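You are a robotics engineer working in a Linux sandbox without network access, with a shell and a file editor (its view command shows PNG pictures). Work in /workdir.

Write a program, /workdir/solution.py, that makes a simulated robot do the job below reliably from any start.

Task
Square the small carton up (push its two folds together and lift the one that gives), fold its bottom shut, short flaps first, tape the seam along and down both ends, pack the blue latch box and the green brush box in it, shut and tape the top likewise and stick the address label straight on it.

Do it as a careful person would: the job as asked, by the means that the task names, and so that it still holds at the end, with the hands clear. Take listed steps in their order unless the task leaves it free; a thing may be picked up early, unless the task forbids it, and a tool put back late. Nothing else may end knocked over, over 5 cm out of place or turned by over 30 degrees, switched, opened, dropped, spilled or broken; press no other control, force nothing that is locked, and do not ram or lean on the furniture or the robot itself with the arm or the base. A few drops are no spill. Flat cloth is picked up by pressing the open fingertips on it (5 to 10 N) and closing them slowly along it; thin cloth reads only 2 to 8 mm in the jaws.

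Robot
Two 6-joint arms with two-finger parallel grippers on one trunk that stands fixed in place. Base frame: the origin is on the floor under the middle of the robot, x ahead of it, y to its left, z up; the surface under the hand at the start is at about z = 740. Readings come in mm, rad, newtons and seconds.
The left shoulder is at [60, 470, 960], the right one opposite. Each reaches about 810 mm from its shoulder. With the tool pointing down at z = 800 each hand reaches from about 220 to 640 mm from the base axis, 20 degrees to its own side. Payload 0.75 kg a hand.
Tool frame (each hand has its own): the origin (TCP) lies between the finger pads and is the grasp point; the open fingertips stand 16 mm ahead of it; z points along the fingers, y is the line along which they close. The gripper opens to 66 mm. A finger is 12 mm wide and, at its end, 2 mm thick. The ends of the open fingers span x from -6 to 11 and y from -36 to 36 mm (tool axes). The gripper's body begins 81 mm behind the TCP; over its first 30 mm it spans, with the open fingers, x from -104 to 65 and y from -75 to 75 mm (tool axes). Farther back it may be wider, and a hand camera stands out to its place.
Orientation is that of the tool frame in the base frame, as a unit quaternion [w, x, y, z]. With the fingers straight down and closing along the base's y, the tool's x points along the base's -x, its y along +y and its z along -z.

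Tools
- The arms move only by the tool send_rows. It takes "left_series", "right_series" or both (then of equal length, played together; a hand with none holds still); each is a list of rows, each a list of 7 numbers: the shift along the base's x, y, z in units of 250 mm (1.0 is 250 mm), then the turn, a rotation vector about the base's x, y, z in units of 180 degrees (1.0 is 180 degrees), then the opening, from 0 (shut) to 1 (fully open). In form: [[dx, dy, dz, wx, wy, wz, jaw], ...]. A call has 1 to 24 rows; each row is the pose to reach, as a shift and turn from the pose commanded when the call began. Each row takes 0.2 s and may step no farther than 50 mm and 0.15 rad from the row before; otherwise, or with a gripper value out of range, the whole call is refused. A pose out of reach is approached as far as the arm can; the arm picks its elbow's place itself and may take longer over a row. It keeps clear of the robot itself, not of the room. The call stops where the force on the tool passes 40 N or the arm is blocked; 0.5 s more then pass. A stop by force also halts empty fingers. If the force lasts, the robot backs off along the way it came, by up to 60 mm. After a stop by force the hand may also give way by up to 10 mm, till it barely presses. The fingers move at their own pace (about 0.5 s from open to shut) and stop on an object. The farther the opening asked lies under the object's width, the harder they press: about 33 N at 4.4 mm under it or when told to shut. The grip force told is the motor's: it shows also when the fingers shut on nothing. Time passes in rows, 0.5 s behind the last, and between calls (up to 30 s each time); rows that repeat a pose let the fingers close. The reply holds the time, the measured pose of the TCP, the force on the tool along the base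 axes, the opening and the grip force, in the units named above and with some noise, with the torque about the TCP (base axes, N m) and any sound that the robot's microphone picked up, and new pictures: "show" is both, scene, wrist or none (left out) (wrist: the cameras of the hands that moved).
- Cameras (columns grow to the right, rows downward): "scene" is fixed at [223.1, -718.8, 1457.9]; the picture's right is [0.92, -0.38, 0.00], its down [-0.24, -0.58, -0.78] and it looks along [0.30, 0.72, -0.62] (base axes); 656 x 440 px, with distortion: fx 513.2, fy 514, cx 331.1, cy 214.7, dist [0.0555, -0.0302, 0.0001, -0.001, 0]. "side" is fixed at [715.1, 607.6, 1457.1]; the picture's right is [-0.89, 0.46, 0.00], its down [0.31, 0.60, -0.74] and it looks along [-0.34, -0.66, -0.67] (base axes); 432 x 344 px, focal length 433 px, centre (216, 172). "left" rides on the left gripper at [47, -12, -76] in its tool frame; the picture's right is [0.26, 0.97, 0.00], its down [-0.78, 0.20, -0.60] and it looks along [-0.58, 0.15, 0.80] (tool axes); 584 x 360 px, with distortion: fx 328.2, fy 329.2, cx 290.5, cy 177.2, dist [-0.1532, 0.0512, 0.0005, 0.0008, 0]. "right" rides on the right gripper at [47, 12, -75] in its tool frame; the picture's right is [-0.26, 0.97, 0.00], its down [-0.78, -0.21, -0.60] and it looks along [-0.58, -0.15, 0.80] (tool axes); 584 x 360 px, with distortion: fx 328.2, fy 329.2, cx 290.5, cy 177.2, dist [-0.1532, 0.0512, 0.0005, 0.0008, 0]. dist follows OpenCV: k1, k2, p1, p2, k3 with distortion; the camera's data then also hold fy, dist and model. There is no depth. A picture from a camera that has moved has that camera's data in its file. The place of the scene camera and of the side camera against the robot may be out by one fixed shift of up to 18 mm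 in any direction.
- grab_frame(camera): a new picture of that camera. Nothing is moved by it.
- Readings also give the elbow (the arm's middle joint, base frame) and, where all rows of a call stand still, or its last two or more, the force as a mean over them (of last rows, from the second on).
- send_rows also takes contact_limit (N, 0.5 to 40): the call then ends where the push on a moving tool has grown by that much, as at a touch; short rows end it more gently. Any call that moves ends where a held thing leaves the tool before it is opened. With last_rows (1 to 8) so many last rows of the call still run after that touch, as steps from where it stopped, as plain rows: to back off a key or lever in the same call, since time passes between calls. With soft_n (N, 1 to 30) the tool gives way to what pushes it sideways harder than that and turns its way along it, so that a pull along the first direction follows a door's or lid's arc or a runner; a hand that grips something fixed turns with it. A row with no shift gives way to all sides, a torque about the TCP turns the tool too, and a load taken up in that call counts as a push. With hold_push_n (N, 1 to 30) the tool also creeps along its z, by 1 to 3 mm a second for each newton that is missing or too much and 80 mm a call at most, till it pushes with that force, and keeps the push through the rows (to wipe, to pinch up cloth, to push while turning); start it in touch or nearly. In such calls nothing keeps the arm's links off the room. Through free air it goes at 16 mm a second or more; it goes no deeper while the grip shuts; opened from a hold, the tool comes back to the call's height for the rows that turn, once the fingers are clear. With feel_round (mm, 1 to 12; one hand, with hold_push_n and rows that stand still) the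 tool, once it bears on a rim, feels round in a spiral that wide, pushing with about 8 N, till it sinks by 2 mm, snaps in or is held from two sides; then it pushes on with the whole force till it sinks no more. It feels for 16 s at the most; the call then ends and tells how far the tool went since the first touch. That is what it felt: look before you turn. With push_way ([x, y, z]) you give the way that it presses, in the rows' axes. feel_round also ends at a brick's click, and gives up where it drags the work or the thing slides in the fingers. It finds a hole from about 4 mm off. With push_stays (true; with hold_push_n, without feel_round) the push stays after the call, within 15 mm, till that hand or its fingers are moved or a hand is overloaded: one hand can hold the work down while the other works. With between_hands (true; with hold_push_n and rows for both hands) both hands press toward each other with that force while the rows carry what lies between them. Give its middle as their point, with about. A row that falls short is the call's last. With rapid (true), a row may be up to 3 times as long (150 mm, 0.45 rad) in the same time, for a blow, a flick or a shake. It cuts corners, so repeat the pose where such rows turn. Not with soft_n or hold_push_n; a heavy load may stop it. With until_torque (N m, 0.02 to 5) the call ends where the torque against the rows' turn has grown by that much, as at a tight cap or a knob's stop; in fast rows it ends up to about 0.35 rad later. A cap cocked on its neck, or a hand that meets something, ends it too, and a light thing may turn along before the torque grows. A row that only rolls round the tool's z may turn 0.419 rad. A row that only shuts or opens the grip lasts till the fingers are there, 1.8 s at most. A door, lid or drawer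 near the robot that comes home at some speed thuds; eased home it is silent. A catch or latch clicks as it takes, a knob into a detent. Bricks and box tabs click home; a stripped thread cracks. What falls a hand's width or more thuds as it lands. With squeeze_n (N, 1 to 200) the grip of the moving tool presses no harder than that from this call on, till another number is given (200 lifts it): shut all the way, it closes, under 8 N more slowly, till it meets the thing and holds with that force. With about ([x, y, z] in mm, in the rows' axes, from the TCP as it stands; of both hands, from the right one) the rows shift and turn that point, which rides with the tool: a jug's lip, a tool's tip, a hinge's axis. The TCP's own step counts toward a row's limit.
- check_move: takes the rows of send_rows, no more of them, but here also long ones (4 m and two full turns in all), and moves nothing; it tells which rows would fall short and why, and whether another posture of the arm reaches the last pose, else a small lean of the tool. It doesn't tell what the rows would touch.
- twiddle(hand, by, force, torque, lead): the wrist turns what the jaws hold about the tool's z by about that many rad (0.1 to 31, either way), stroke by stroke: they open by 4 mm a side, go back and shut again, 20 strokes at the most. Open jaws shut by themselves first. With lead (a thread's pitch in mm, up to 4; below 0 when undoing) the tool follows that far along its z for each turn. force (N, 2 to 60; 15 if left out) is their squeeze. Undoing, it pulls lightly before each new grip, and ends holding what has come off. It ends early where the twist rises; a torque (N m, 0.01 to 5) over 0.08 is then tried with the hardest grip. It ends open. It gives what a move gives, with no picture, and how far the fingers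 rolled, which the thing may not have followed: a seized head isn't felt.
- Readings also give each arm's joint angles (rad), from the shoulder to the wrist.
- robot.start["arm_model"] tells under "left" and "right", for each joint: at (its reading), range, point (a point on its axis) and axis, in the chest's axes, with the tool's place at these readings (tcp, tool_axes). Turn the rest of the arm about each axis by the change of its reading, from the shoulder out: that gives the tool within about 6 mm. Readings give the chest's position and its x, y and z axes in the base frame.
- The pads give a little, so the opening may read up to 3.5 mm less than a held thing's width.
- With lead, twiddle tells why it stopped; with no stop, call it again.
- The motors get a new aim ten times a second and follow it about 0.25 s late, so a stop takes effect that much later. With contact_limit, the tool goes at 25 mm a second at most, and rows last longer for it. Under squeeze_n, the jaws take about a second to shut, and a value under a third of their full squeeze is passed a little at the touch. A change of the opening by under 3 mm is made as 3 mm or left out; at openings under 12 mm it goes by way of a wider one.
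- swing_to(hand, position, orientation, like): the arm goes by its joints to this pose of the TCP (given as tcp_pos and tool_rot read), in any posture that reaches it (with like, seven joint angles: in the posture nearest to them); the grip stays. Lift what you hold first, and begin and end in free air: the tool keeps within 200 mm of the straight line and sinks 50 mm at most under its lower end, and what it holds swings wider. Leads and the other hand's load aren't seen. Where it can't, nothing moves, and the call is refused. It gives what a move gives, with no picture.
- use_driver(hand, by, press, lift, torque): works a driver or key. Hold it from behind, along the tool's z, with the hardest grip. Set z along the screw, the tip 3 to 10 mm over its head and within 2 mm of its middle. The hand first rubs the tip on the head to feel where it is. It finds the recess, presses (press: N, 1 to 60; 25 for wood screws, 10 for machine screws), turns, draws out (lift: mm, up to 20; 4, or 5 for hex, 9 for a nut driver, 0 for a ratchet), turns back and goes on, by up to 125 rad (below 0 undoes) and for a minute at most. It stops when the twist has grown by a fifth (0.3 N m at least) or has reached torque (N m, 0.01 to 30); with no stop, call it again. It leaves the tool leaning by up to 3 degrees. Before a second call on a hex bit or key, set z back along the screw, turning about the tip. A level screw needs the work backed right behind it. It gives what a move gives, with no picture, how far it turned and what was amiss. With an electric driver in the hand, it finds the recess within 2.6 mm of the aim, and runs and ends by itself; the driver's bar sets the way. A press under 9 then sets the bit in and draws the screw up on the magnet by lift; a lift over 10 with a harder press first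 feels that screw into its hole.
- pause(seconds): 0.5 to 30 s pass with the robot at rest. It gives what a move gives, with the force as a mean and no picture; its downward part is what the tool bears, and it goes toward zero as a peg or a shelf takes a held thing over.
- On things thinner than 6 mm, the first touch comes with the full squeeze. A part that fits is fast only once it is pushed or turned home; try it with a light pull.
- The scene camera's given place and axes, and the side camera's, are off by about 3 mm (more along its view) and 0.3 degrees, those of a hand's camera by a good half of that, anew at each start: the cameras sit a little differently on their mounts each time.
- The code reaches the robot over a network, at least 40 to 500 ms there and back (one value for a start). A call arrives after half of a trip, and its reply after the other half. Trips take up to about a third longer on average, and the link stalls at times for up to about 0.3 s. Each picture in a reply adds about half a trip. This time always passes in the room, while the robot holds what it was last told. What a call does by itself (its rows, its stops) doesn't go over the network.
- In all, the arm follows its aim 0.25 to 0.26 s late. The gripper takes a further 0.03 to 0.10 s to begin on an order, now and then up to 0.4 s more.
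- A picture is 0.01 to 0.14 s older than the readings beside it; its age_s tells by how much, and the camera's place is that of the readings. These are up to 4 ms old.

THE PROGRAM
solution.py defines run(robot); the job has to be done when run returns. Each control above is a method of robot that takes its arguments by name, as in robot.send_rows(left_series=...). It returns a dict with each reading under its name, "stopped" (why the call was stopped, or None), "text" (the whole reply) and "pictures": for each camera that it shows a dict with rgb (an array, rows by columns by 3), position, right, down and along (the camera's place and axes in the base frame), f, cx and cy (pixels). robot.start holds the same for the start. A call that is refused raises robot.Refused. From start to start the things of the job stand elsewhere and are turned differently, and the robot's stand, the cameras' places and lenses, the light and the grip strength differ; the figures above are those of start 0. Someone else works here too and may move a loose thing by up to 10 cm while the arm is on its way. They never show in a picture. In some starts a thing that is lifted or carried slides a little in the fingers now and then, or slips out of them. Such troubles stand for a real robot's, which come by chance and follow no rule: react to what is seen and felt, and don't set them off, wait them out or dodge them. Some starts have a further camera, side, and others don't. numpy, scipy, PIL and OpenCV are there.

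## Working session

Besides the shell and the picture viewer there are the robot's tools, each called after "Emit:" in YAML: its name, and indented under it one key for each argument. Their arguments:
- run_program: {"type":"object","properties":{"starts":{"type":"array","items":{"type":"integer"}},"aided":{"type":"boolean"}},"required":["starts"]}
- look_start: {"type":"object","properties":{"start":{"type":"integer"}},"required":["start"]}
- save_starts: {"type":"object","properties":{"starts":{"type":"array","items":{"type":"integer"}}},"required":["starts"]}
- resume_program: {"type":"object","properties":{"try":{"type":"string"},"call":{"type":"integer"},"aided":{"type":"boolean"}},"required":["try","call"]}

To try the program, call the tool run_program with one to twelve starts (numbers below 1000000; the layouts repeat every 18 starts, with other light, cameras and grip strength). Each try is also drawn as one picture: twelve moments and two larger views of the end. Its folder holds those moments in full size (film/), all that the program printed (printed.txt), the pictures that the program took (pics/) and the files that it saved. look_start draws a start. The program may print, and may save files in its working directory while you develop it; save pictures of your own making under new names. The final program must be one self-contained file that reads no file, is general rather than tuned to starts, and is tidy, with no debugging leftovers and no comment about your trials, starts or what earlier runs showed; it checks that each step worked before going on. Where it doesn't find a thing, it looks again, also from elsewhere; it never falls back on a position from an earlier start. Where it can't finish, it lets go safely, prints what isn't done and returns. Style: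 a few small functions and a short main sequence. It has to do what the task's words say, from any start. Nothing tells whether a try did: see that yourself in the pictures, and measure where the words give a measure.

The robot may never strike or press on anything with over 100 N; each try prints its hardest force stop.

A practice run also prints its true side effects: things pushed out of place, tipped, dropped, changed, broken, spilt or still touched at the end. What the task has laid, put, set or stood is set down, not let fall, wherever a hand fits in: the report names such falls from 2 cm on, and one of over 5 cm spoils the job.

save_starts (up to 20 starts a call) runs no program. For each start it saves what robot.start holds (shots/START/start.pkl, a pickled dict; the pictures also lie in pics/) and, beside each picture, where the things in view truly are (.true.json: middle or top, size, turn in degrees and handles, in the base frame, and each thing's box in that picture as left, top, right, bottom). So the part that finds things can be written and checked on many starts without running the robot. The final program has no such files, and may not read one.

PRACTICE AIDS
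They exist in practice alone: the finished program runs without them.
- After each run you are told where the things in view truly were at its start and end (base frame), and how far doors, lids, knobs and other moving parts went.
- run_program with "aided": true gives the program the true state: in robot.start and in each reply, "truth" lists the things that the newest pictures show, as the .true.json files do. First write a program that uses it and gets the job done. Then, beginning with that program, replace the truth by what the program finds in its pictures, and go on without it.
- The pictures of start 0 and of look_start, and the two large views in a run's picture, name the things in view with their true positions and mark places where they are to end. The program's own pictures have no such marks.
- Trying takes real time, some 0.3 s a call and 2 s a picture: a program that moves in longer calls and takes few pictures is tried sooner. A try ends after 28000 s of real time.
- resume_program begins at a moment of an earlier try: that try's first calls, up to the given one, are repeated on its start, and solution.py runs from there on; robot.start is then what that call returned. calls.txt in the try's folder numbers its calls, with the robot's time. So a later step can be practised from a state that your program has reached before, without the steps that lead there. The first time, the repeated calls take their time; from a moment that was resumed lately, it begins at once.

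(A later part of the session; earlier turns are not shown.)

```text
truly, at the end (base frame, mm): small carton middle [314.0, -93.0, 792.0], turned 136.0 degrees; blue latch box middle [387.0, -16.0, 767.0], turned -135.0 degrees; small carton inside top [367.0, -38.0, 748.0], turned 136.0 degrees; green brush box middle [318.0, 167.0, 762.0], turned 176.0 degrees; address label middle [581.0, 147.0, 815.0], turned -83.0 degrees; small carton front top flap middle [298.0, -108.0, 874.0], turned to -34.9 degrees (shut 90.0, open 0.0); small carton left top flap middle [445.0, -113.0, 877.0], turned to 0.0 degrees (shut 90.0, open 0.0); yellow tape gun middle [463.0, -553.0, 769.0], turned 18.0 degrees; small carton right top flap middle [285.0, 42.0, 877.0], turned to -0.0 degrees (shut 90.0, open 0.0); small carton left wall middle [445.0, -113.0, 792.0], turned to 87.5 degrees (shut 90.0, open 0.0); small carton back top flap middle [431.0, 37.0, 875.0], turned to -34.2 degrees (shut 90.0, open 0.0); small carton right wall middle [285.0, 42.0, 792.0], turned to 87.5 degrees (shut 90.0, open 0.0); small carton left bottom flap middle [417.0, -88.0, 746.0], turned to 90.0 degrees (shut 90.0, open 0.0); small carton front bottom flap middle [340.0, -65.0, 742.0], turned to 90.3 degrees (shut 90.0, open 0.0); small carton back wall middle [416.0, 22.0, 792.0], turned to 92.5 degrees (shut 90.0, open 0.0); small carton right bottom flap middle [313.0, 17.0, 746.0], turned to 90.0 degrees (shut 90.0, open 0.0)
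truly, parts that move: small carton back wall turns from 90 (shut) to 0 (open) degrees: 178 at the start, 45 to 178 on the way, 92.5 at the end; small carton left wall turns from 90 (shut) to 0 (open) degrees: 2 at the start, 2 to 135 on the way, 87.5 at the end; small carton front bottom flap turns from 90 (shut) to 0 (open) degrees: 0 at the start, -65.6 to 90.5 on the way, 90.3 at the end; small carton back bottom flap turns from 90 (shut) to 0 (open) degrees: 0 at the start, -68.5 to 90.4 on the way, 90 at the end; small carton left bottom flap turns from 90 (shut) to 0 (open) degrees: 0 at the start, 0 to 165.7 on the way, 90 at the end; small carton front top flap turns from 90 (shut) to 0 (open) degrees: 0 at the start, -66.2 to 3.1 on the way, -34.9 at the end; small carton back top flap turns from 90 (shut) to 0 (open) degrees: 0 at the start, -65 to 3.9 on the way, -34.2 at the end; small carton right bottom flap turns from 90 (shut) to 0 (open) degrees: -0 at the start, -6.3 to 159.9 on the way, 90 at the end
Trying to pack the green box: the green box is not in the fingers.
Trying to pack the green box: the green box is not to be seen as it should be.
Trying to pack the green box: the green box is not to be seen as it should be.
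Trying to pack the green box: the green box is not to be seen as it should be.
Not done: pack the green box; fold the top shut; tape the top; stick the label on; put the tape gun back

start 223: the program ran to its end; ended at 1486 s after 536 calls; force stops 0; side effects: none; picture: runs/066_start223/film.png
truly, at the start (base frame, mm): small carton middle [344.0, -228.0, 742.0], turned -85.0 degrees; blue latch box middle [321.0, -30.0, 760.0], turned 138.0 degrees; small carton inside top [300.0, -232.0, 818.0], turned -85.0 degrees; green brush box middle [316.0, 107.0, 756.0], turned 147.0 degrees; address label middle [446.0, 72.0, 815.0], turned -103.0 degrees; label feeder middle [472.0, 67.0, 777.0], turned -103.0 degrees; small carton back wall middle [356.0, -377.0, 751.0], turned to 178.0 degrees (shut 90.0, open 0.0); small carton back top flap middle [445.0, -370.0, 751.0], turned to 0.0 degrees (shut 90.0, open 0.0); small carton right wall middle [359.0, -413.0, 744.0], turned to 2.0 degrees (shut 90.0, open 0.0); small carton back bottom flap middle [268.0, -385.0, 751.0], turned to 0.0 degrees (shut 90.0, open 0.0); small carton left wall middle [341.0, -193.0, 748.0], turned to 2.0 degrees (shut 90.0, open 0.0); small carton front top flap middle [433.0, -221.0, 742.0], turned to 0.0 degrees (shut 90.0, open 0.0); small carton left top flap middle [426.0, -186.0, 748.0], turned to 0.0 degrees (shut 90.0, open 0.0); small carton right bottom flap middle [275.0, -419.0, 744.0], turned to -0.0 degrees (shut 90.0, open 0.0); small carton front bottom flap middle [256.0, -235.0, 742.0], turned to 0.0 degrees (shut 90.0, open 0.0); small carton left bottom flap middle [257.0, -200.0, 748.0], turned to 0.0 degrees (shut 90.0, open 0.0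)
truly, at the end (base frame, mm): small carton middle [287.0, -197.0, 792.0], turned 142.0 degrees; blue latch box middle [352.0, -107.0, 767.0], turned -130.0 degrees; small carton inside top [334.0, -137.0, 748.0], turned 142.0 degrees; green brush box middle [308.0, -160.0, 763.0], turned -127.0 degrees; address label middle [360.0, -107.0, 845.0], turned -128.0 degrees; small carton front top flap middle [311.0, -167.0, 843.0], turned to 90.1 degrees (shut 90.0, open 0.0); small carton left top flap middle [389.0, -181.0, 836.0], turned to 94.8 degrees (shut 90.0, open 0.0); small carton left wall middle [420.0, -204.0, 792.0], turned to 87.7 degrees (shut 90.0, open 0.0); small carton back top flap middle [354.0, -102.0, 843.0], turned to 90.4 degrees (shut 90.0, open 0.0); small carton right top flap middle [275.0, -88.0, 837.0], turned to 93.3 degrees (shut 90.0, open 0.0); small carton left bottom flap middle [389.0, -181.0, 745.0], turned to 89.7 degrees (shut 90.0, open 0.0); small carton front bottom flap middle [311.0, -167.0, 742.0], turned to 90.0 degrees (shut 90.0, open 0.0); yellow tape gun middle [432.0, -585.0, 769.0], turned 26.0 degrees; small carton back wall middle [377.0, -72.0, 792.0], turned to 92.3 degrees (shut 90.0, open 0.0); small carton right wall middle [244.0, -66.0, 792.0], turned to 87.7 degrees (shut 90.0, open 0.0); small carton back bottom flap middle [354.0, -102.0, 742.0], turned to 90.0 degrees (shut 90.0, open 0.0)
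truly, parts that move: small carton back wall turns from 90 (shut) to 0 (open) degrees: 178 at the start, 45 to 178 on the way, 92.3 at the end; small carton back top flap turns from 90 (shut) to 0 (open) degrees: 0 at the start, -66.5 to 90.4 on the way, 90.4 at the end; small carton right wall turns from 90 (shut) to 0 (open) degrees: 2 at the start, 2 to 135 on the way, 87.7 at the end; small carton back bottom flap turns from 90 (shut) to 0 (open) degrees: 0 at the start, -68.8 to 90.4 on the way, 90 at the end; small carton left wall turns from 90 (shut) to 0 (open) degrees: 2 at the start, 2 to 135 on the way, 87.7 at the end; small carton front top flap turns from 90 (shut) to 0 (open) degrees: 0 at the start, -68.4 to 90.5 on the way, 90.1 at the end; small carton left top flap turns from 90 (shut) to 0 (open) degrees: 0 at the start, 0 to 162.9 on the way, 94.8 at the end; small carton right bottom flap turns from 90 (shut) to 0 (open) degrees: -0 at the start, -4.4 to 159.3 on the way, 89.7 at the end
The carton is packed, taped and labelled.

start 224: the program ran to its end; ended at 1482 s after 516 calls; force stops 0; side effects: none; picture: runs/066_start224/film.png
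truly, at the start (base frame, mm): small carton middle [467.0, -35.0, 742.0], turned -80.0 degrees; blue latch box middle [465.0, 303.0, 760.0], turned 170.0 degrees; small carton inside top [423.0, -43.0, 818.0], turned -80.0 degrees; green brush box middle [332.0, 185.0, 756.0], turned 129.0 degrees; address label middle [636.0, 162.0, 815.0], turned -84.0 degrees; small carton left bottom flap middle [377.0, -16.0, 748.0], turned to 0.0 degrees (shut 90.0, open 0.0); small carton front bottom flap middle [379.0, -51.0, 742.0], turned to 0.0 degrees (shut 90.0, open 0.0); small carton back bottom flap middle [406.0, -199.0, 751.0], turned to 0.0 degrees (shut 90.0, open 0.0); small carton left wall middle [461.0, -1.0, 748.0], turned to 2.0 degrees (shut 90.0, open 0.0); small carton right bottom flap middle [416.0, -233.0, 744.0], turned to -0.0 degrees (shut 90.0, open 0.0); small carton back wall middle [494.0, -183.0, 751.0], turned to 178.0 degrees (shut 90.0, open 0.0); small carton right wall middle [500.0, -218.0, 744.0], turned to 2.0 degrees (shut 90.0, open 0.0); small carton left top flap middle [544.0, 14.0, 748.0], turned to 0.0 degrees (shut 90.0, open 0.0); small carton front top flap middle [554.0, -20.0, 742.0], turned to 0.0 degrees (shut 90.0, open 0.0); small carton back top flap middle [581.0, -167.0, 751.0], turned to 0.0 degrees (shut 90.0, open 0.0); label feeder middle [662.0, 165.0, 777.0], turned -84.0 degrees
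truly, at the end (base frame, mm): small carton middle [344.0, -149.0, 793.0], turned 135.0 degrees; blue latch box middle [419.0, -67.0, 767.0], turned -136.0 degrees; small carton inside top [399.0, -95.0, 748.0], turned 135.0 degrees; green brush box middle [367.0, -115.0, 763.0], turned -137.0 degrees; address label middle [427.0, -71.0, 845.0], turned -134.0 degrees; small carton front top flap middle [372.0, -122.0, 843.0], turned to 90.1 degrees (shut 90.0, open 0.0); small carton left top flap middle [448.0, -146.0, 835.0], turned to 96.6 degrees (shut 90.0, open 0.0); yellow tape gun middle [490.0, -466.0, 769.0], turned -10.0 degrees; small carton left wall middle [476.0, -172.0, 792.0], turned to 87.5 degrees (shut 90.0, open 0.0); small carton back top flap middle [422.0, -63.0, 843.0], turned to 90.5 degrees (shut 90.0, open 0.0); small carton front bottom flap middle [371.0, -122.0, 742.0], turned to 89.9 degrees (shut 90.0, open 0.0); small carton left bottom flap middle [447.0, -146.0, 746.0], turned to 89.7 degrees (shut 90.0, open 0.0); small carton back wall middle [449.0, -36.0, 792.0], turned to 92.5 degrees (shut 90.0, open 0.0); small carton back bottom flap middle [422.0, -63.0, 742.0], turned to 89.9 degrees (shut 90.0, open 0.0)
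truly, parts that move: small carton left bottom flap turns from 90 (shut) to 0 (open) degrees: 0 at the start, 0 to 165.5 on the way, 89.7 at the end; small carton front bottom flap turns from 90 (shut) to 0 (open) degrees: 0 at the start, -68.2 to 90.5 on the way, 89.9 at the end; small carton back bottom flap turns from 90 (shut) to 0 (open) degrees: 0 at the start, -68.7 to 90.4 on the way, 89.9 at the end; small carton left wall turns from 90 (shut) to 0 (open) degrees: 2 at the start, 2 to 135 on the way, 87.5 at the end; small carton right bottom flap turns from 90 (shut) to 0 (open) degrees: -0 at the start, -4.8 to 162.5 on the way, 89.7 at the end; small carton back wall turns from 90 (shut) to 0 (open) degrees: 178 at the start, 45 to 178 on the way, 92.5 at the end; small carton right wall turns from 90 (shut) to 0 (open) degrees: 2 at the start, 2 to 135 on the way, 87.5 at the end; small carton left top flap turns from 90 (shut) to 0 (open) degrees: 0 at the start, 0 to 166 on the way, 96.6 at the end
The carton is packed, taped and labelled.

start 225: the program ran to its end; ended at 317 s after 118 calls; force stops 0; side effects: none; picture: runs/066_start225/film.png
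truly, at the start (base frame, mm): small carton middle [545.0, -159.0, 742.0], turned -91.0 degrees; blue latch box middle [340.0, -35.0, 760.0], turned -87.0 degrees; small carton inside top [500.0, -158.0, 818.0], turned -91.0 degrees; green brush box middle [430.0, 59.0, 756.0], turned 145.0 degrees; address label middle [579.0, 115.0, 815.0], turned -65.0 degrees; small carton back bottom flap middle [453.0, -307.0, 751.0], turned to 0.0 degrees (shut 90.0, open 0.0); small carton front bottom flap middle [456.0, -157.0, 742.0], turned to 0.0 degrees (shut 90.0, open 0.0); small carton left bottom flap middle [461.0, -122.0, 748.0], turned to 0.0 degrees (shut 90.0, open 0.0); label feeder middle [603.0, 126.0, 777.0], turned -65.0 degrees; small carton right bottom flap middle [456.0, -342.0, 744.0], turned to -0.0 degrees (shut 90.0, open 0.0); small carton back wall middle [542.0, -308.0, 751.0], turned to 178.0 degrees (shut 90.0, open 0.0); small carton left wall middle [546.0, -123.0, 748.0], turned to 2.0 degrees (shut 90.0, open 0.0); small carton right wall middle [541.0, -344.0, 744.0], turned to 2.0 degrees (shut 90.0, open 0.0); small carton back top flap middle [631.0, -310.0, 751.0], turned to 0.0 degrees (shut 90.0, open 0.0); small carton left top flap middle [631.0, -125.0, 748.0], turned to 0.0 degrees (shut 90.0, open 0.0); small carton front top flap middle [634.0, -160.0, 742.0], turned to 0.0 degrees (shut 90.0, open 0.0)
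truly, at the end (base frame, mm): small carton middle [545.0, -159.0, 742.0], turned -91.0 degrees; blue latch box middle [340.0, -35.0, 760.0], turned -87.0 degrees; small carton inside top [500.0, -158.0, 818.0], turned -91.0 degrees; green brush box middle [488.0, 13.0, 756.0], turned 150.0 degrees; address label middle [579.0, 115.0, 815.0], turned -65.0 degrees; small carton back bottom flap middle [453.0, -307.0, 751.0], turned to 0.0 degrees (shut 90.0, open 0.0); small carton right bottom flap middle [456.0, -342.0, 744.0], turned to -0.0 degrees (shut 90.0, open 0.0); small carton right wall middle [541.0, -344.0, 744.0], turned to 2.0 degrees (shut 90.0, open 0.0); small carton back wall middle [542.0, -308.0, 751.0], turned to 178.0 degrees (shut 90.0, open 0.0); yellow tape gun middle [498.0, -548.0, 769.0], turned -8.0 degrees; small carton front bottom flap middle [456.0, -157.0, 742.0], turned to 0.0 degrees (shut 90.0, open 0.0); small carton left bottom flap middle [461.0, -122.0, 748.0], turned to 0.0 degrees (shut 90.0, open 0.0); small carton right top flap middle [626.0, -345.0, 744.0], turned to -0.0 degrees (shut 90.0, open 0.0); small carton back top flap middle [631.0, -310.0, 751.0], turned to 0.0 degrees (shut 90.0, open 0.0); small carton left wall middle [546.0, -123.0, 748.0], turned to 2.0 degrees (shut 90.0, open 0.0)
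truly, parts that move: small carton back bottom flap turns from 90 (shut) to 0 (open) degrees: 0 at the start, 0 to 0 on the way, 0 at the end; small carton front bottom flap turns from 90 (shut) to 0 (open) degrees: 0 at the start, 0 to 0 on the way, 0 at the end; small carton left bottom flap turns from 90 (shut) to 0 (open) degrees: 0 at the start, 0 to 0 on the way, 0 at the end; small carton right bottom flap turns from 90 (shut) to 0 (open) degrees: -0 at the start, -0 to -0 on the way, -0 at the end; small carton back wall turns from 90 (shut) to 0 (open) degrees: 178 at the start, 178 to 178 on the way, 178 at the end; small carton left wall turns from 90 (shut) to 0 (open) degrees: 2 at the start, 2 to 2 on the way, 2 at the end; small carton right wall turns from 90 (shut) to 0 (open) degrees: 2 at the start, 2 to 2 on the way, 2 at the end; small carton back top flap turns from 90 (shut) to 0 (open) degrees: 0 at the start, 0 to 0 on the way, 0 at the end
Trying to make room: the green box is not in the fingers.
Trying to make room: the green box is not in the fingers.
Trying to make room: something is in the way to the green box.
Trying to make room: something is in the way to the green box.
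Not done: make room; square the carton up; stand it on its head; open the bottom out; fold the bottom shut; tape the bottom; put the tape gun back; turn the carton over; open the top out; pack the blue box; pack the green box; fold the top shut; tape the top; stick the label on; put the tape gun back

start 226: the program ran to its end; ended at 1545 s after 583 calls; force stops 0; side effects: none; picture: runs/066_start226/film.png
truly, at the start (base frame, mm): small carton middle [513.0, -249.0, 742.0], turned -102.0 degrees; blue latch box middle [389.0, -13.0, 760.0], turned -90.0 degrees; small carton inside top [469.0, -239.0, 818.0], turned -102.0 degrees; green brush box middle [334.0, 149.0, 756.0], turned -67.0 degrees; address label middle [535.0, 50.0, 815.0], turned -120.0 degrees; small carton front bottom flap middle [426.0, -230.0, 742.0], turned to 0.0 degrees (shut 90.0, open 0.0); small carton left bottom flap middle [437.0, -196.0, 748.0], turned to 0.0 degrees (shut 90.0, open 0.0); small carton left wall middle [520.0, -214.0, 748.0], turned to 2.0 degrees (shut 90.0, open 0.0); small carton back bottom flap middle [394.0, -376.0, 751.0], turned to 0.0 degrees (shut 90.0, open 0.0); small carton back wall middle [481.0, -395.0, 751.0], turned to 178.0 degrees (shut 90.0, open 0.0); small carton right bottom flap middle [390.0, -411.0, 744.0], turned to -0.0 degrees (shut 90.0, open 0.0); small carton right wall middle [473.0, -430.0, 744.0], turned to 2.0 degrees (shut 90.0, open 0.0); small carton left top flap middle [603.0, -232.0, 748.0], turned to 0.0 degrees (shut 90.0, open 0.0); small carton front top flap middle [599.0, -267.0, 742.0], turned to 0.0 degrees (shut 90.0, open 0.0); small carton back top flap middle [568.0, -414.0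, 751.0], turned to 0.0 degrees (shut 90.0, open 0.0); small carton right top flap middle [556.0, -447.0, 744.0], turned to -0.0 degrees (shut 90.0, open 0.0)
truly, at the end (base frame, mm): small carton middle [331.0, -159.0, 793.0], turned 134.0 degrees; blue latch box middle [406.0, -79.0, 767.0], turned 41.0 degrees; small carton inside top [386.0, -105.0, 748.0], turned 134.0 degrees; green brush box middle [356.0, -126.0, 763.0], turned 44.0 degrees; address label middle [415.0, -83.0, 845.0], turned -135.0 degrees; small carton front top flap middle [358.0, -132.0, 843.0], turned to 90.2 degrees (shut 90.0, open 0.0); small carton left top flap middle [434.0, -157.0, 835.0], turned to 95.6 degrees (shut 90.0, open 0.0); small carton left wall middle [462.0, -184.0, 792.0], turned to 87.5 degrees (shut 90.0, open 0.0); small carton back top flap middle [410.0, -74.0, 843.0], turned to 90.4 degrees (shut 90.0, open 0.0); small carton left bottom flap middle [434.0, -157.0, 746.0], turned to 89.7 degrees (shut 90.0, open 0.0); small carton front bottom flap middle [358.0, -132.0, 742.0], turned to 89.9 degrees (shut 90.0, open 0.0); small carton right top flap middle [334.0, -49.0, 836.0], turned to 94.7 degrees (shut 90.0, open 0.0); small carton back wall middle [437.0, -48.0, 792.0], turned to 92.5 degrees (shut 90.0, open 0.0); small carton right wall middle [307.0, -22.0, 792.0], turned to 87.5 degrees (shut 90.0, open 0.0); small carton back bottom flap middle [410.0, -74.0, 742.0], turned to 89.9 degrees (shut 90.0, open 0.0)
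truly, parts that move: small carton front bottom flap turns from 90 (shut) to 0 (open) degrees: 0 at the start, -67 to 90.4 on the way, 89.9 at the end; small carton left bottom flap turns from 90 (shut) to 0 (open) degrees: 0 at the start, 0 to 163.8 on the way, 89.7 at the end; small carton left wall turns from 90 (shut) to 0 (open) degrees: 2 at the start, 2 to 135 on the way, 87.5 at the end; small carton back bottom flap turns from 90 (shut) to 0 (open) degrees: 0 at the start, -67.8 to 90.4 on the way, 89.9 at the end; small carton back wall turns from 90 (shut) to 0 (open) degrees: 178 at the start, 45 to 178 on the way, 92.5 at the end; small carton right bottom flap turns from 90 (shut) to 0 (open) degrees: -0 at the start, -3.6 to 161.1 on the way, 89.7 at the end; small carton right wall turns from 90 (shut) to 0 (open) degrees: 2 at the start, 2 to 135 on the way, 87.5 at the end; small carton left top flap turns from 90 (shut) to 0 (open) degrees: 0 at the start, 0 to 164.4 on the way, 95.6 at the end
The carton is packed, taped and labelled.

start 227: the program ran to its end; ended at 1410 s after 556 calls; force stops 0; side effects: none; picture: runs/066_start227/film.png
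truly, at the start (base frame, mm): small carton middle [425.0, -144.0, 742.0], turned -80.0 degrees; blue latch box middle [419.0, 52.0, 760.0], turned 96.0 degrees; small carton inside top [381.0, -151.0, 818.0], turned -80.0 degrees; green brush box middle [424.0, 195.0, 756.0], turned -162.0 degrees; address label middle [604.0, 221.0, 815.0], turned -104.0 degrees; small carton back bottom flap middle [362.0, -307.0, 751.0], turned to 0.0 degrees (shut 90.0, open 0.0); small carton back wall middle [450.0, -292.0, 751.0], turned to 178.0 degrees (shut 90.0, open 0.0); small carton front bottom flap middle [337.0, -159.0, 742.0], turned to 0.0 degrees (shut 90.0, open 0.0); small carton right bottom flap middle [372.0, -341.0, 744.0], turned to -0.0 degrees (shut 90.0, open 0.0); small carton left bottom flap middle [335.0, -124.0, 748.0], turned to 0.0 degrees (shut 90.0, open 0.0); small carton right wall middle [456.0, -326.0, 744.0], turned to 2.0 degrees (shut 90.0, open 0.0); small carton left wall middle [419.0, -109.0, 748.0], turned to 2.0 degrees (shut 90.0, open 0.0); small carton back top flap middle [537.0, -276.0, 751.0], turned to 0.0 degrees (shut 90.0, open 0.0); small carton front top flap middle [512.0, -129.0, 742.0], turned to 0.0 degrees (shut 90.0, open 0.0); small carton right top flap middle [540.0, -312.0, 744.0], turned to -0.0 degrees (shut 90.0, open 0.0); small carton left top flap middle [502.0, -95.0, 748.0], turned to 0.0 degrees (shut 90.0, open 0.0)
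truly, at the end (base frame, mm): small carton middle [349.0, -158.0, 793.0], turned 136.0 degrees; blue latch box middle [421.0, -72.0, 767.0], turned -135.0 degrees; small carton inside top [402.0, -102.0, 748.0], turned 136.0 degrees; green brush box middle [372.0, -122.0, 762.0], turned 46.0 degrees; address label middle [429.0, -79.0, 845.0], turned -133.0 degrees; small carton front top flap middle [376.0, -130.0, 843.0], turned to 90.1 degrees (shut 90.0, open 0.0); small carton left top flap middle [453.0, -153.0, 835.0], turned to 96.3 degrees (shut 90.0, open 0.0); small carton left wall middle [481.0, -178.0, 793.0], turned to 87.5 degrees (shut 90.0, open 0.0); small carton back top flap middle [425.0, -70.0, 843.0], turned to 90.3 degrees (shut 90.0, open 0.0); yellow tape gun middle [525.0, -518.0, 769.0], turned 10.0 degrees; small carton front bottom flap middle [376.0, -130.0, 742.0], turned to 89.9 degrees (shut 90.0, open 0.0); small carton right top flap middle [348.0, -48.0, 837.0], turned to 94.1 degrees (shut 90.0, open 0.0); small carton left bottom flap middle [452.0, -152.0, 746.0], turned to 89.7 degrees (shut 90.0, open 0.0); small carton right wall middle [320.0, -23.0, 793.0], turned to 87.5 degrees (shut 90.0, open 0.0); small carton back wall middle [451.0, -43.0, 792.0], turned to 92.5 degrees (shut 90.0, open 0.0); small carton back bottom flap middle [425.0, -70.0, 742.0], turned to 89.9 degrees (shut 90.0, open 0.0)
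truly, parts that move: small carton back bottom flap turns from 90 (shut) to 0 (open) degrees: 0 at the start, -68.4 to 90.4 on the way, 89.9 at the end; small carton back wall turns from 90 (shut) to 0 (open) degrees: 178 at the start, 45 to 178 on the way, 92.5 at the end; small carton front bottom flap turns from 90 (shut) to 0 (open) degrees: 0 at the start, -67.9 to 90.5 on the way, 89.9 at the end; small carton right bottom flap turns from 90 (shut) to 0 (open) degrees: -0 at the start, -5.9 to 162.5 on the way, 89.7 at the end; small carton left bottom flap turns from 90 (shut) to 0 (open) degrees: 0 at the start, 0 to 165.3 on the way, 89.7 at the end; small carton right wall turns from 90 (shut) to 0 (open) degrees: 2 at the start, 2 to 135 on the way, 87.5 at the end; small carton left wall turns from 90 (shut) to 0 (open) degrees: 2 at the start, 2 to 135 on the way, 87.5 at the end; small carton back top flap turns from 90 (shut) to 0 (open) degrees: 0 at the start, -66.8 to 90.4 on the way, 90.3 at the end
Trying to pack the green box: the green box is not in the fingers.
The carton is packed, taped and labelled.

start 228: the program ran to its end; ended at 683 s after 255 calls; force stops 0; side effects: none; picture: runs/066_start228/film.png
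truly, at the start (base frame, mm): small carton middle [417.0, -164.0, 742.0], turned -89.0 degrees; blue latch box middle [308.0, 44.0, 760.0], turned 72.0 degrees; small carton inside top [373.0, -166.0, 818.0], turned -89.0 degrees; green brush box middle [350.0, 192.0, 756.0], turned -92.0 degrees; address label middle [544.0, 39.0, 815.0], turned -84.0 degrees; small carton left bottom flap middle [332.0, -131.0, 748.0], turned to 0.0 degrees (shut 90.0, open 0.0); label feeder middle [570.0, 42.0, 777.0], turned -84.0 degrees; small carton left wall middle [417.0, -129.0, 748.0], turned to 2.0 degrees (shut 90.0, open 0.0); small carton front bottom flap middle [329.0, -167.0, 742.0], turned to 0.0 degrees (shut 90.0, open 0.0); small carton back bottom flap middle [332.0, -317.0, 751.0], turned to 0.0 degrees (shut 90.0, open 0.0); small carton left top flap middle [501.0, -127.0, 748.0], turned to 0.0 degrees (shut 90.0, open 0.0); small carton back wall middle [421.0, -314.0, 751.0], turned to 178.0 degrees (shut 90.0, open 0.0); small carton right bottom flap middle [337.0, -352.0, 744.0], turned to -0.0 degrees (shut 90.0, open 0.0); small carton front top flap middle [506.0, -162.0, 742.0], turned to 0.0 degrees (shut 90.0, open 0.0); small carton right wall middle [422.0, -350.0, 744.0], turned to 2.0 degrees (shut 90.0, open 0.0); small carton back top flap middle [510.0, -312.0, 751.0], turned to 0.0 degrees (shut 90.0, open 0.0)
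truly, at the end (base frame, mm): small carton middle [417.0, -164.0, 742.0], turned -89.0 degrees; blue latch box middle [308.0, 44.0, 760.0], turned 72.0 degrees; small carton inside top [373.0, -166.0, 818.0], turned -89.0 degrees; green brush box middle [350.0, 192.0, 756.0], turned -92.0 degrees; address label middle [544.0, 39.0, 815.0], turned -84.0 degrees; small carton back bottom flap middle [332.0, -317.0, 751.0], turned to 0.0 degrees (shut 90.0, open 0.0); small carton right bottom flap middle [337.0, -352.0, 744.0], turned to -0.0 degrees (shut 90.0, open 0.0); small carton back wall middle [421.0, -314.0, 751.0], turned to 178.0 degrees (shut 90.0, open 0.0); small carton right wall middle [422.0, -350.0, 744.0], turned to 2.0 degrees (shut 90.0, open 0.0); yellow tape gun middle [415.0, -555.0, 769.0], turned 10.0 degrees; small carton right top flap middle [507.0, -347.0, 744.0], turned to -0.0 degrees (shut 90.0, open 0.0); small carton back top flap middle [510.0, -312.0, 751.0], turned to 0.0 degrees (shut 90.0, open 0.0); small carton front bottom flap middle [329.0, -167.0, 742.0], turned to 0.0 degrees (shut 90.0, open 0.0); small carton left bottom flap middle [332.0, -131.0, 748.0], turned to 0.0 degrees (shut 90.0, open 0.0); small carton left wall middle [417.0, -129.0, 748.0], turned to 2.0 degrees (shut 90.0, open 0.0); small carton front top flap middle [506.0, -162.0, 742.0], turned to 0.0 degrees (shut 90.0, open 0.0)
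truly, parts that move: small carton left bottom flap turns from 90 (shut) to 0 (open) degrees: 0 at the start, 0 to 0 on the way, 0 at the end; small carton left wall turns from 90 (shut) to 0 (open) degrees: 2 at the start, 2 to 2 on the way, 2 at the end; small carton front bottom flap turns from 90 (shut) to 0 (open) degrees: 0 at the start, 0 to 0 on the way, 0 at the end; small carton back bottom flap turns from 90 (shut) to 0 (open) degrees: 0 at the start, 0 to 0 on the way, 0 at the end; small carton left top flap turns from 90 (shut) to 0 (open) degrees: 0 at the start, 0 to 0 on the way, 0 at the end; small carton back wall turns from 90 (shut) to 0 (open) degrees: 178 at the start, 178 to 178 on the way, 178 at the end; small carton right bottom flap turns from 90 (shut) to 0 (open) degrees: -0 at the start, -0 to -0 on the way, -0 at the end; small carton front top flap turns from 90 (shut) to 0 (open) degrees: 0 at the start, 0 to 0 on the way, 0 at the end
Trying to find the things: the flat carton is not to be seen clearly.
Trying to find the things: the flat carton is not to be seen clearly.
Trying to find the things: the flat carton is not to be seen clearly.
Trying to find the things: the flat carton is not to be seen clearly.
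Not done: find the things; make room; square the carton up; stand it on its head; open the bottom out; fold the bottom shut; tape the bottom; put the tape gun back; turn the carton over; open the top out; pack the blue box; pack the green box; fold the top shut; tape the top; stick the label on; put the tape gun back
```

```bash
cd /workdir; cmp solution.py tmp/final_v2.py; for s in 222 225 228; do ls runs/066_start$s; ls runs/066_start$s/pics | wc -l; done; cat tmp/pp.py; cut -c1-220 runs/066_start225/calls.txt | head -130
```

```text
calls.txt
film
film.png
pics
printed.txt
solution.py
134
calls.txt
film
film.png
pics
printed.txt
solution.py
60
calls.txt
film
film.png
pics
printed.txt
solution.py
160
import sys, glob, numpy as np, cv2
ims=[]
for a in sys.argv[2:]:
    r,s,ns=a.split(':')
    for n in ns.split(','):
        f=glob.glob(f'runs/{r}_start{s}/pics/{int(n):03d}_*.png')[0]
        im=cv2.imread(f).astype(float); im=np.uint8(np.clip((im/np.percentile(im,98))**.7*240,0,255)); im=cv2.resize(im,(380,234),interpolation=cv2.INTER_AREA)
        cv2.putText(im,f'{s} {n}',(4,16),0,.55,(0,0,255),2); ims.append(im)
C=int(sys.argv[1])
while len(ims)%C: ims.append(ims[0]*0)
cv2.imwrite('tmp/a.png',np.vstack([np.hstack(ims[i:i+C]) for i in range(0,len(ims),C)]))
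1 3.6 s send_rows
2 7.2 s send_rows
3 10.5 s send_rows
4 10.6 s grab_frame
5 13.9 s send_rows
6 14.0 s grab_frame
7 17.7 s send_rows
8 21.1 s send_rows
9 24.3 s send_rows
10 27.4 s send_rows
11 27.5 s grab_frame
12 31.4 s send_rows
13 31.5 s grab_frame
14 36.6 s send_rows
15 36.6 s grab_frame
16 40.6 s send_rows
17 44.3 s send_rows
18 48.8 s send_rows
19 48.9 s grab_frame
20 52.2 s send_rows
21 52.3 s grab_frame
22 57.4 s send_rows
23 57.5 s grab_frame
24 62.8 s send_rows
25 62.8 s grab_frame
26 68.3 s send_rows
27 73.5 s send_rows
28 73.6 s grab_frame
29 78.9 s send_rows
30 78.9 s grab_frame
31 83.4 s send_rows
32 83.5 s grab_frame
33 87.0 s send_rows
34 90.4 s send_rows
35 93.2 s send_rows
36 93.3 s grab_frame
37 98.0 s send_rows
38 98.0 s grab_frame
39 103.4 s send_rows
40 103.5 s grab_frame
41 108.8 s send_rows
42 108.8 s grab_frame
43 114.2 s send_rows
44 119.3 s send_rows
45 124.5 s send_rows
46 124.6 s grab_frame
47 129.8 s send_rows
48 129.9 s grab_frame
49 134.0 s send_rows
50 134.1 s grab_frame
51 138.0 s send_rows
52 141.7 s send_rows
53 168.4 s send_rows
54 169.8 s send_rows
55 171.2 s send_rows
56 171.2 s grab_frame
57 173.1 s send_rows
58 174.9 s send_rows
59 176.7 s send_rows
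60 178.1 s send_rows
61 179.7 s send_rows
62 182.0 s send_rows
63 186.3 s send_rows
64 187.7 s send_rows
65 190.1 s send_rows
66 192.3 s send_rows
67 200.3 s send_rows
68 200.4 s grab_frame
69 205.2 s send_rows
70 209.6 s send_rows
71 210.9 s send_rows
72 212.3 s send_rows
73 213.7 s send_rows
74 213.7 s grab_frame
75 215.9 s send_rows
76 217.3 s send_rows
77 218.7 s send_rows
78 220.2 s send_rows
79 222.2 s send_rows
80 224.0 s send_rows
81 225.4 s send_rows
82 226.9 s send_rows
83 229.3 s send_rows
84 234.1 s send_rows
85 235.5 s send_rows
86 237.8 s send_rows
87 240.0 s send_rows
88 245.9 s send_rows
89 249.0 s send_rows
90 249.0 s grab_frame
91 253.7 s send_rows
92 258.3 s send_rows
93 259.7 s send_rows
94 261.1 s send_rows
95 262.4 s send_rows
96 262.5 s grab_frame
97 264.7 s send_rows
98 266.0 s send_rows
99 267.4 s send_rows
100 269.8 s send_rows
101 274.6 s send_rows
102 276.0 s send_rows
103 278.3 s send_rows
104 280.5 s send_rows
105 286.5 s send_rows
106 289.4 s send_rows
107 289.5 s grab_frame
108 294.4 s send_rows
109 299.0 s send_rows
110 299.1 s grab_frame
111 301.3 s send_rows
112 302.7 s send_rows
113 304.0 s send_rows
114 306.4 s send_rows
115 311.2 s send_rows
116 312.6 s send_rows
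117 314.9 s send_rows
118 317.1 s send_rows
```

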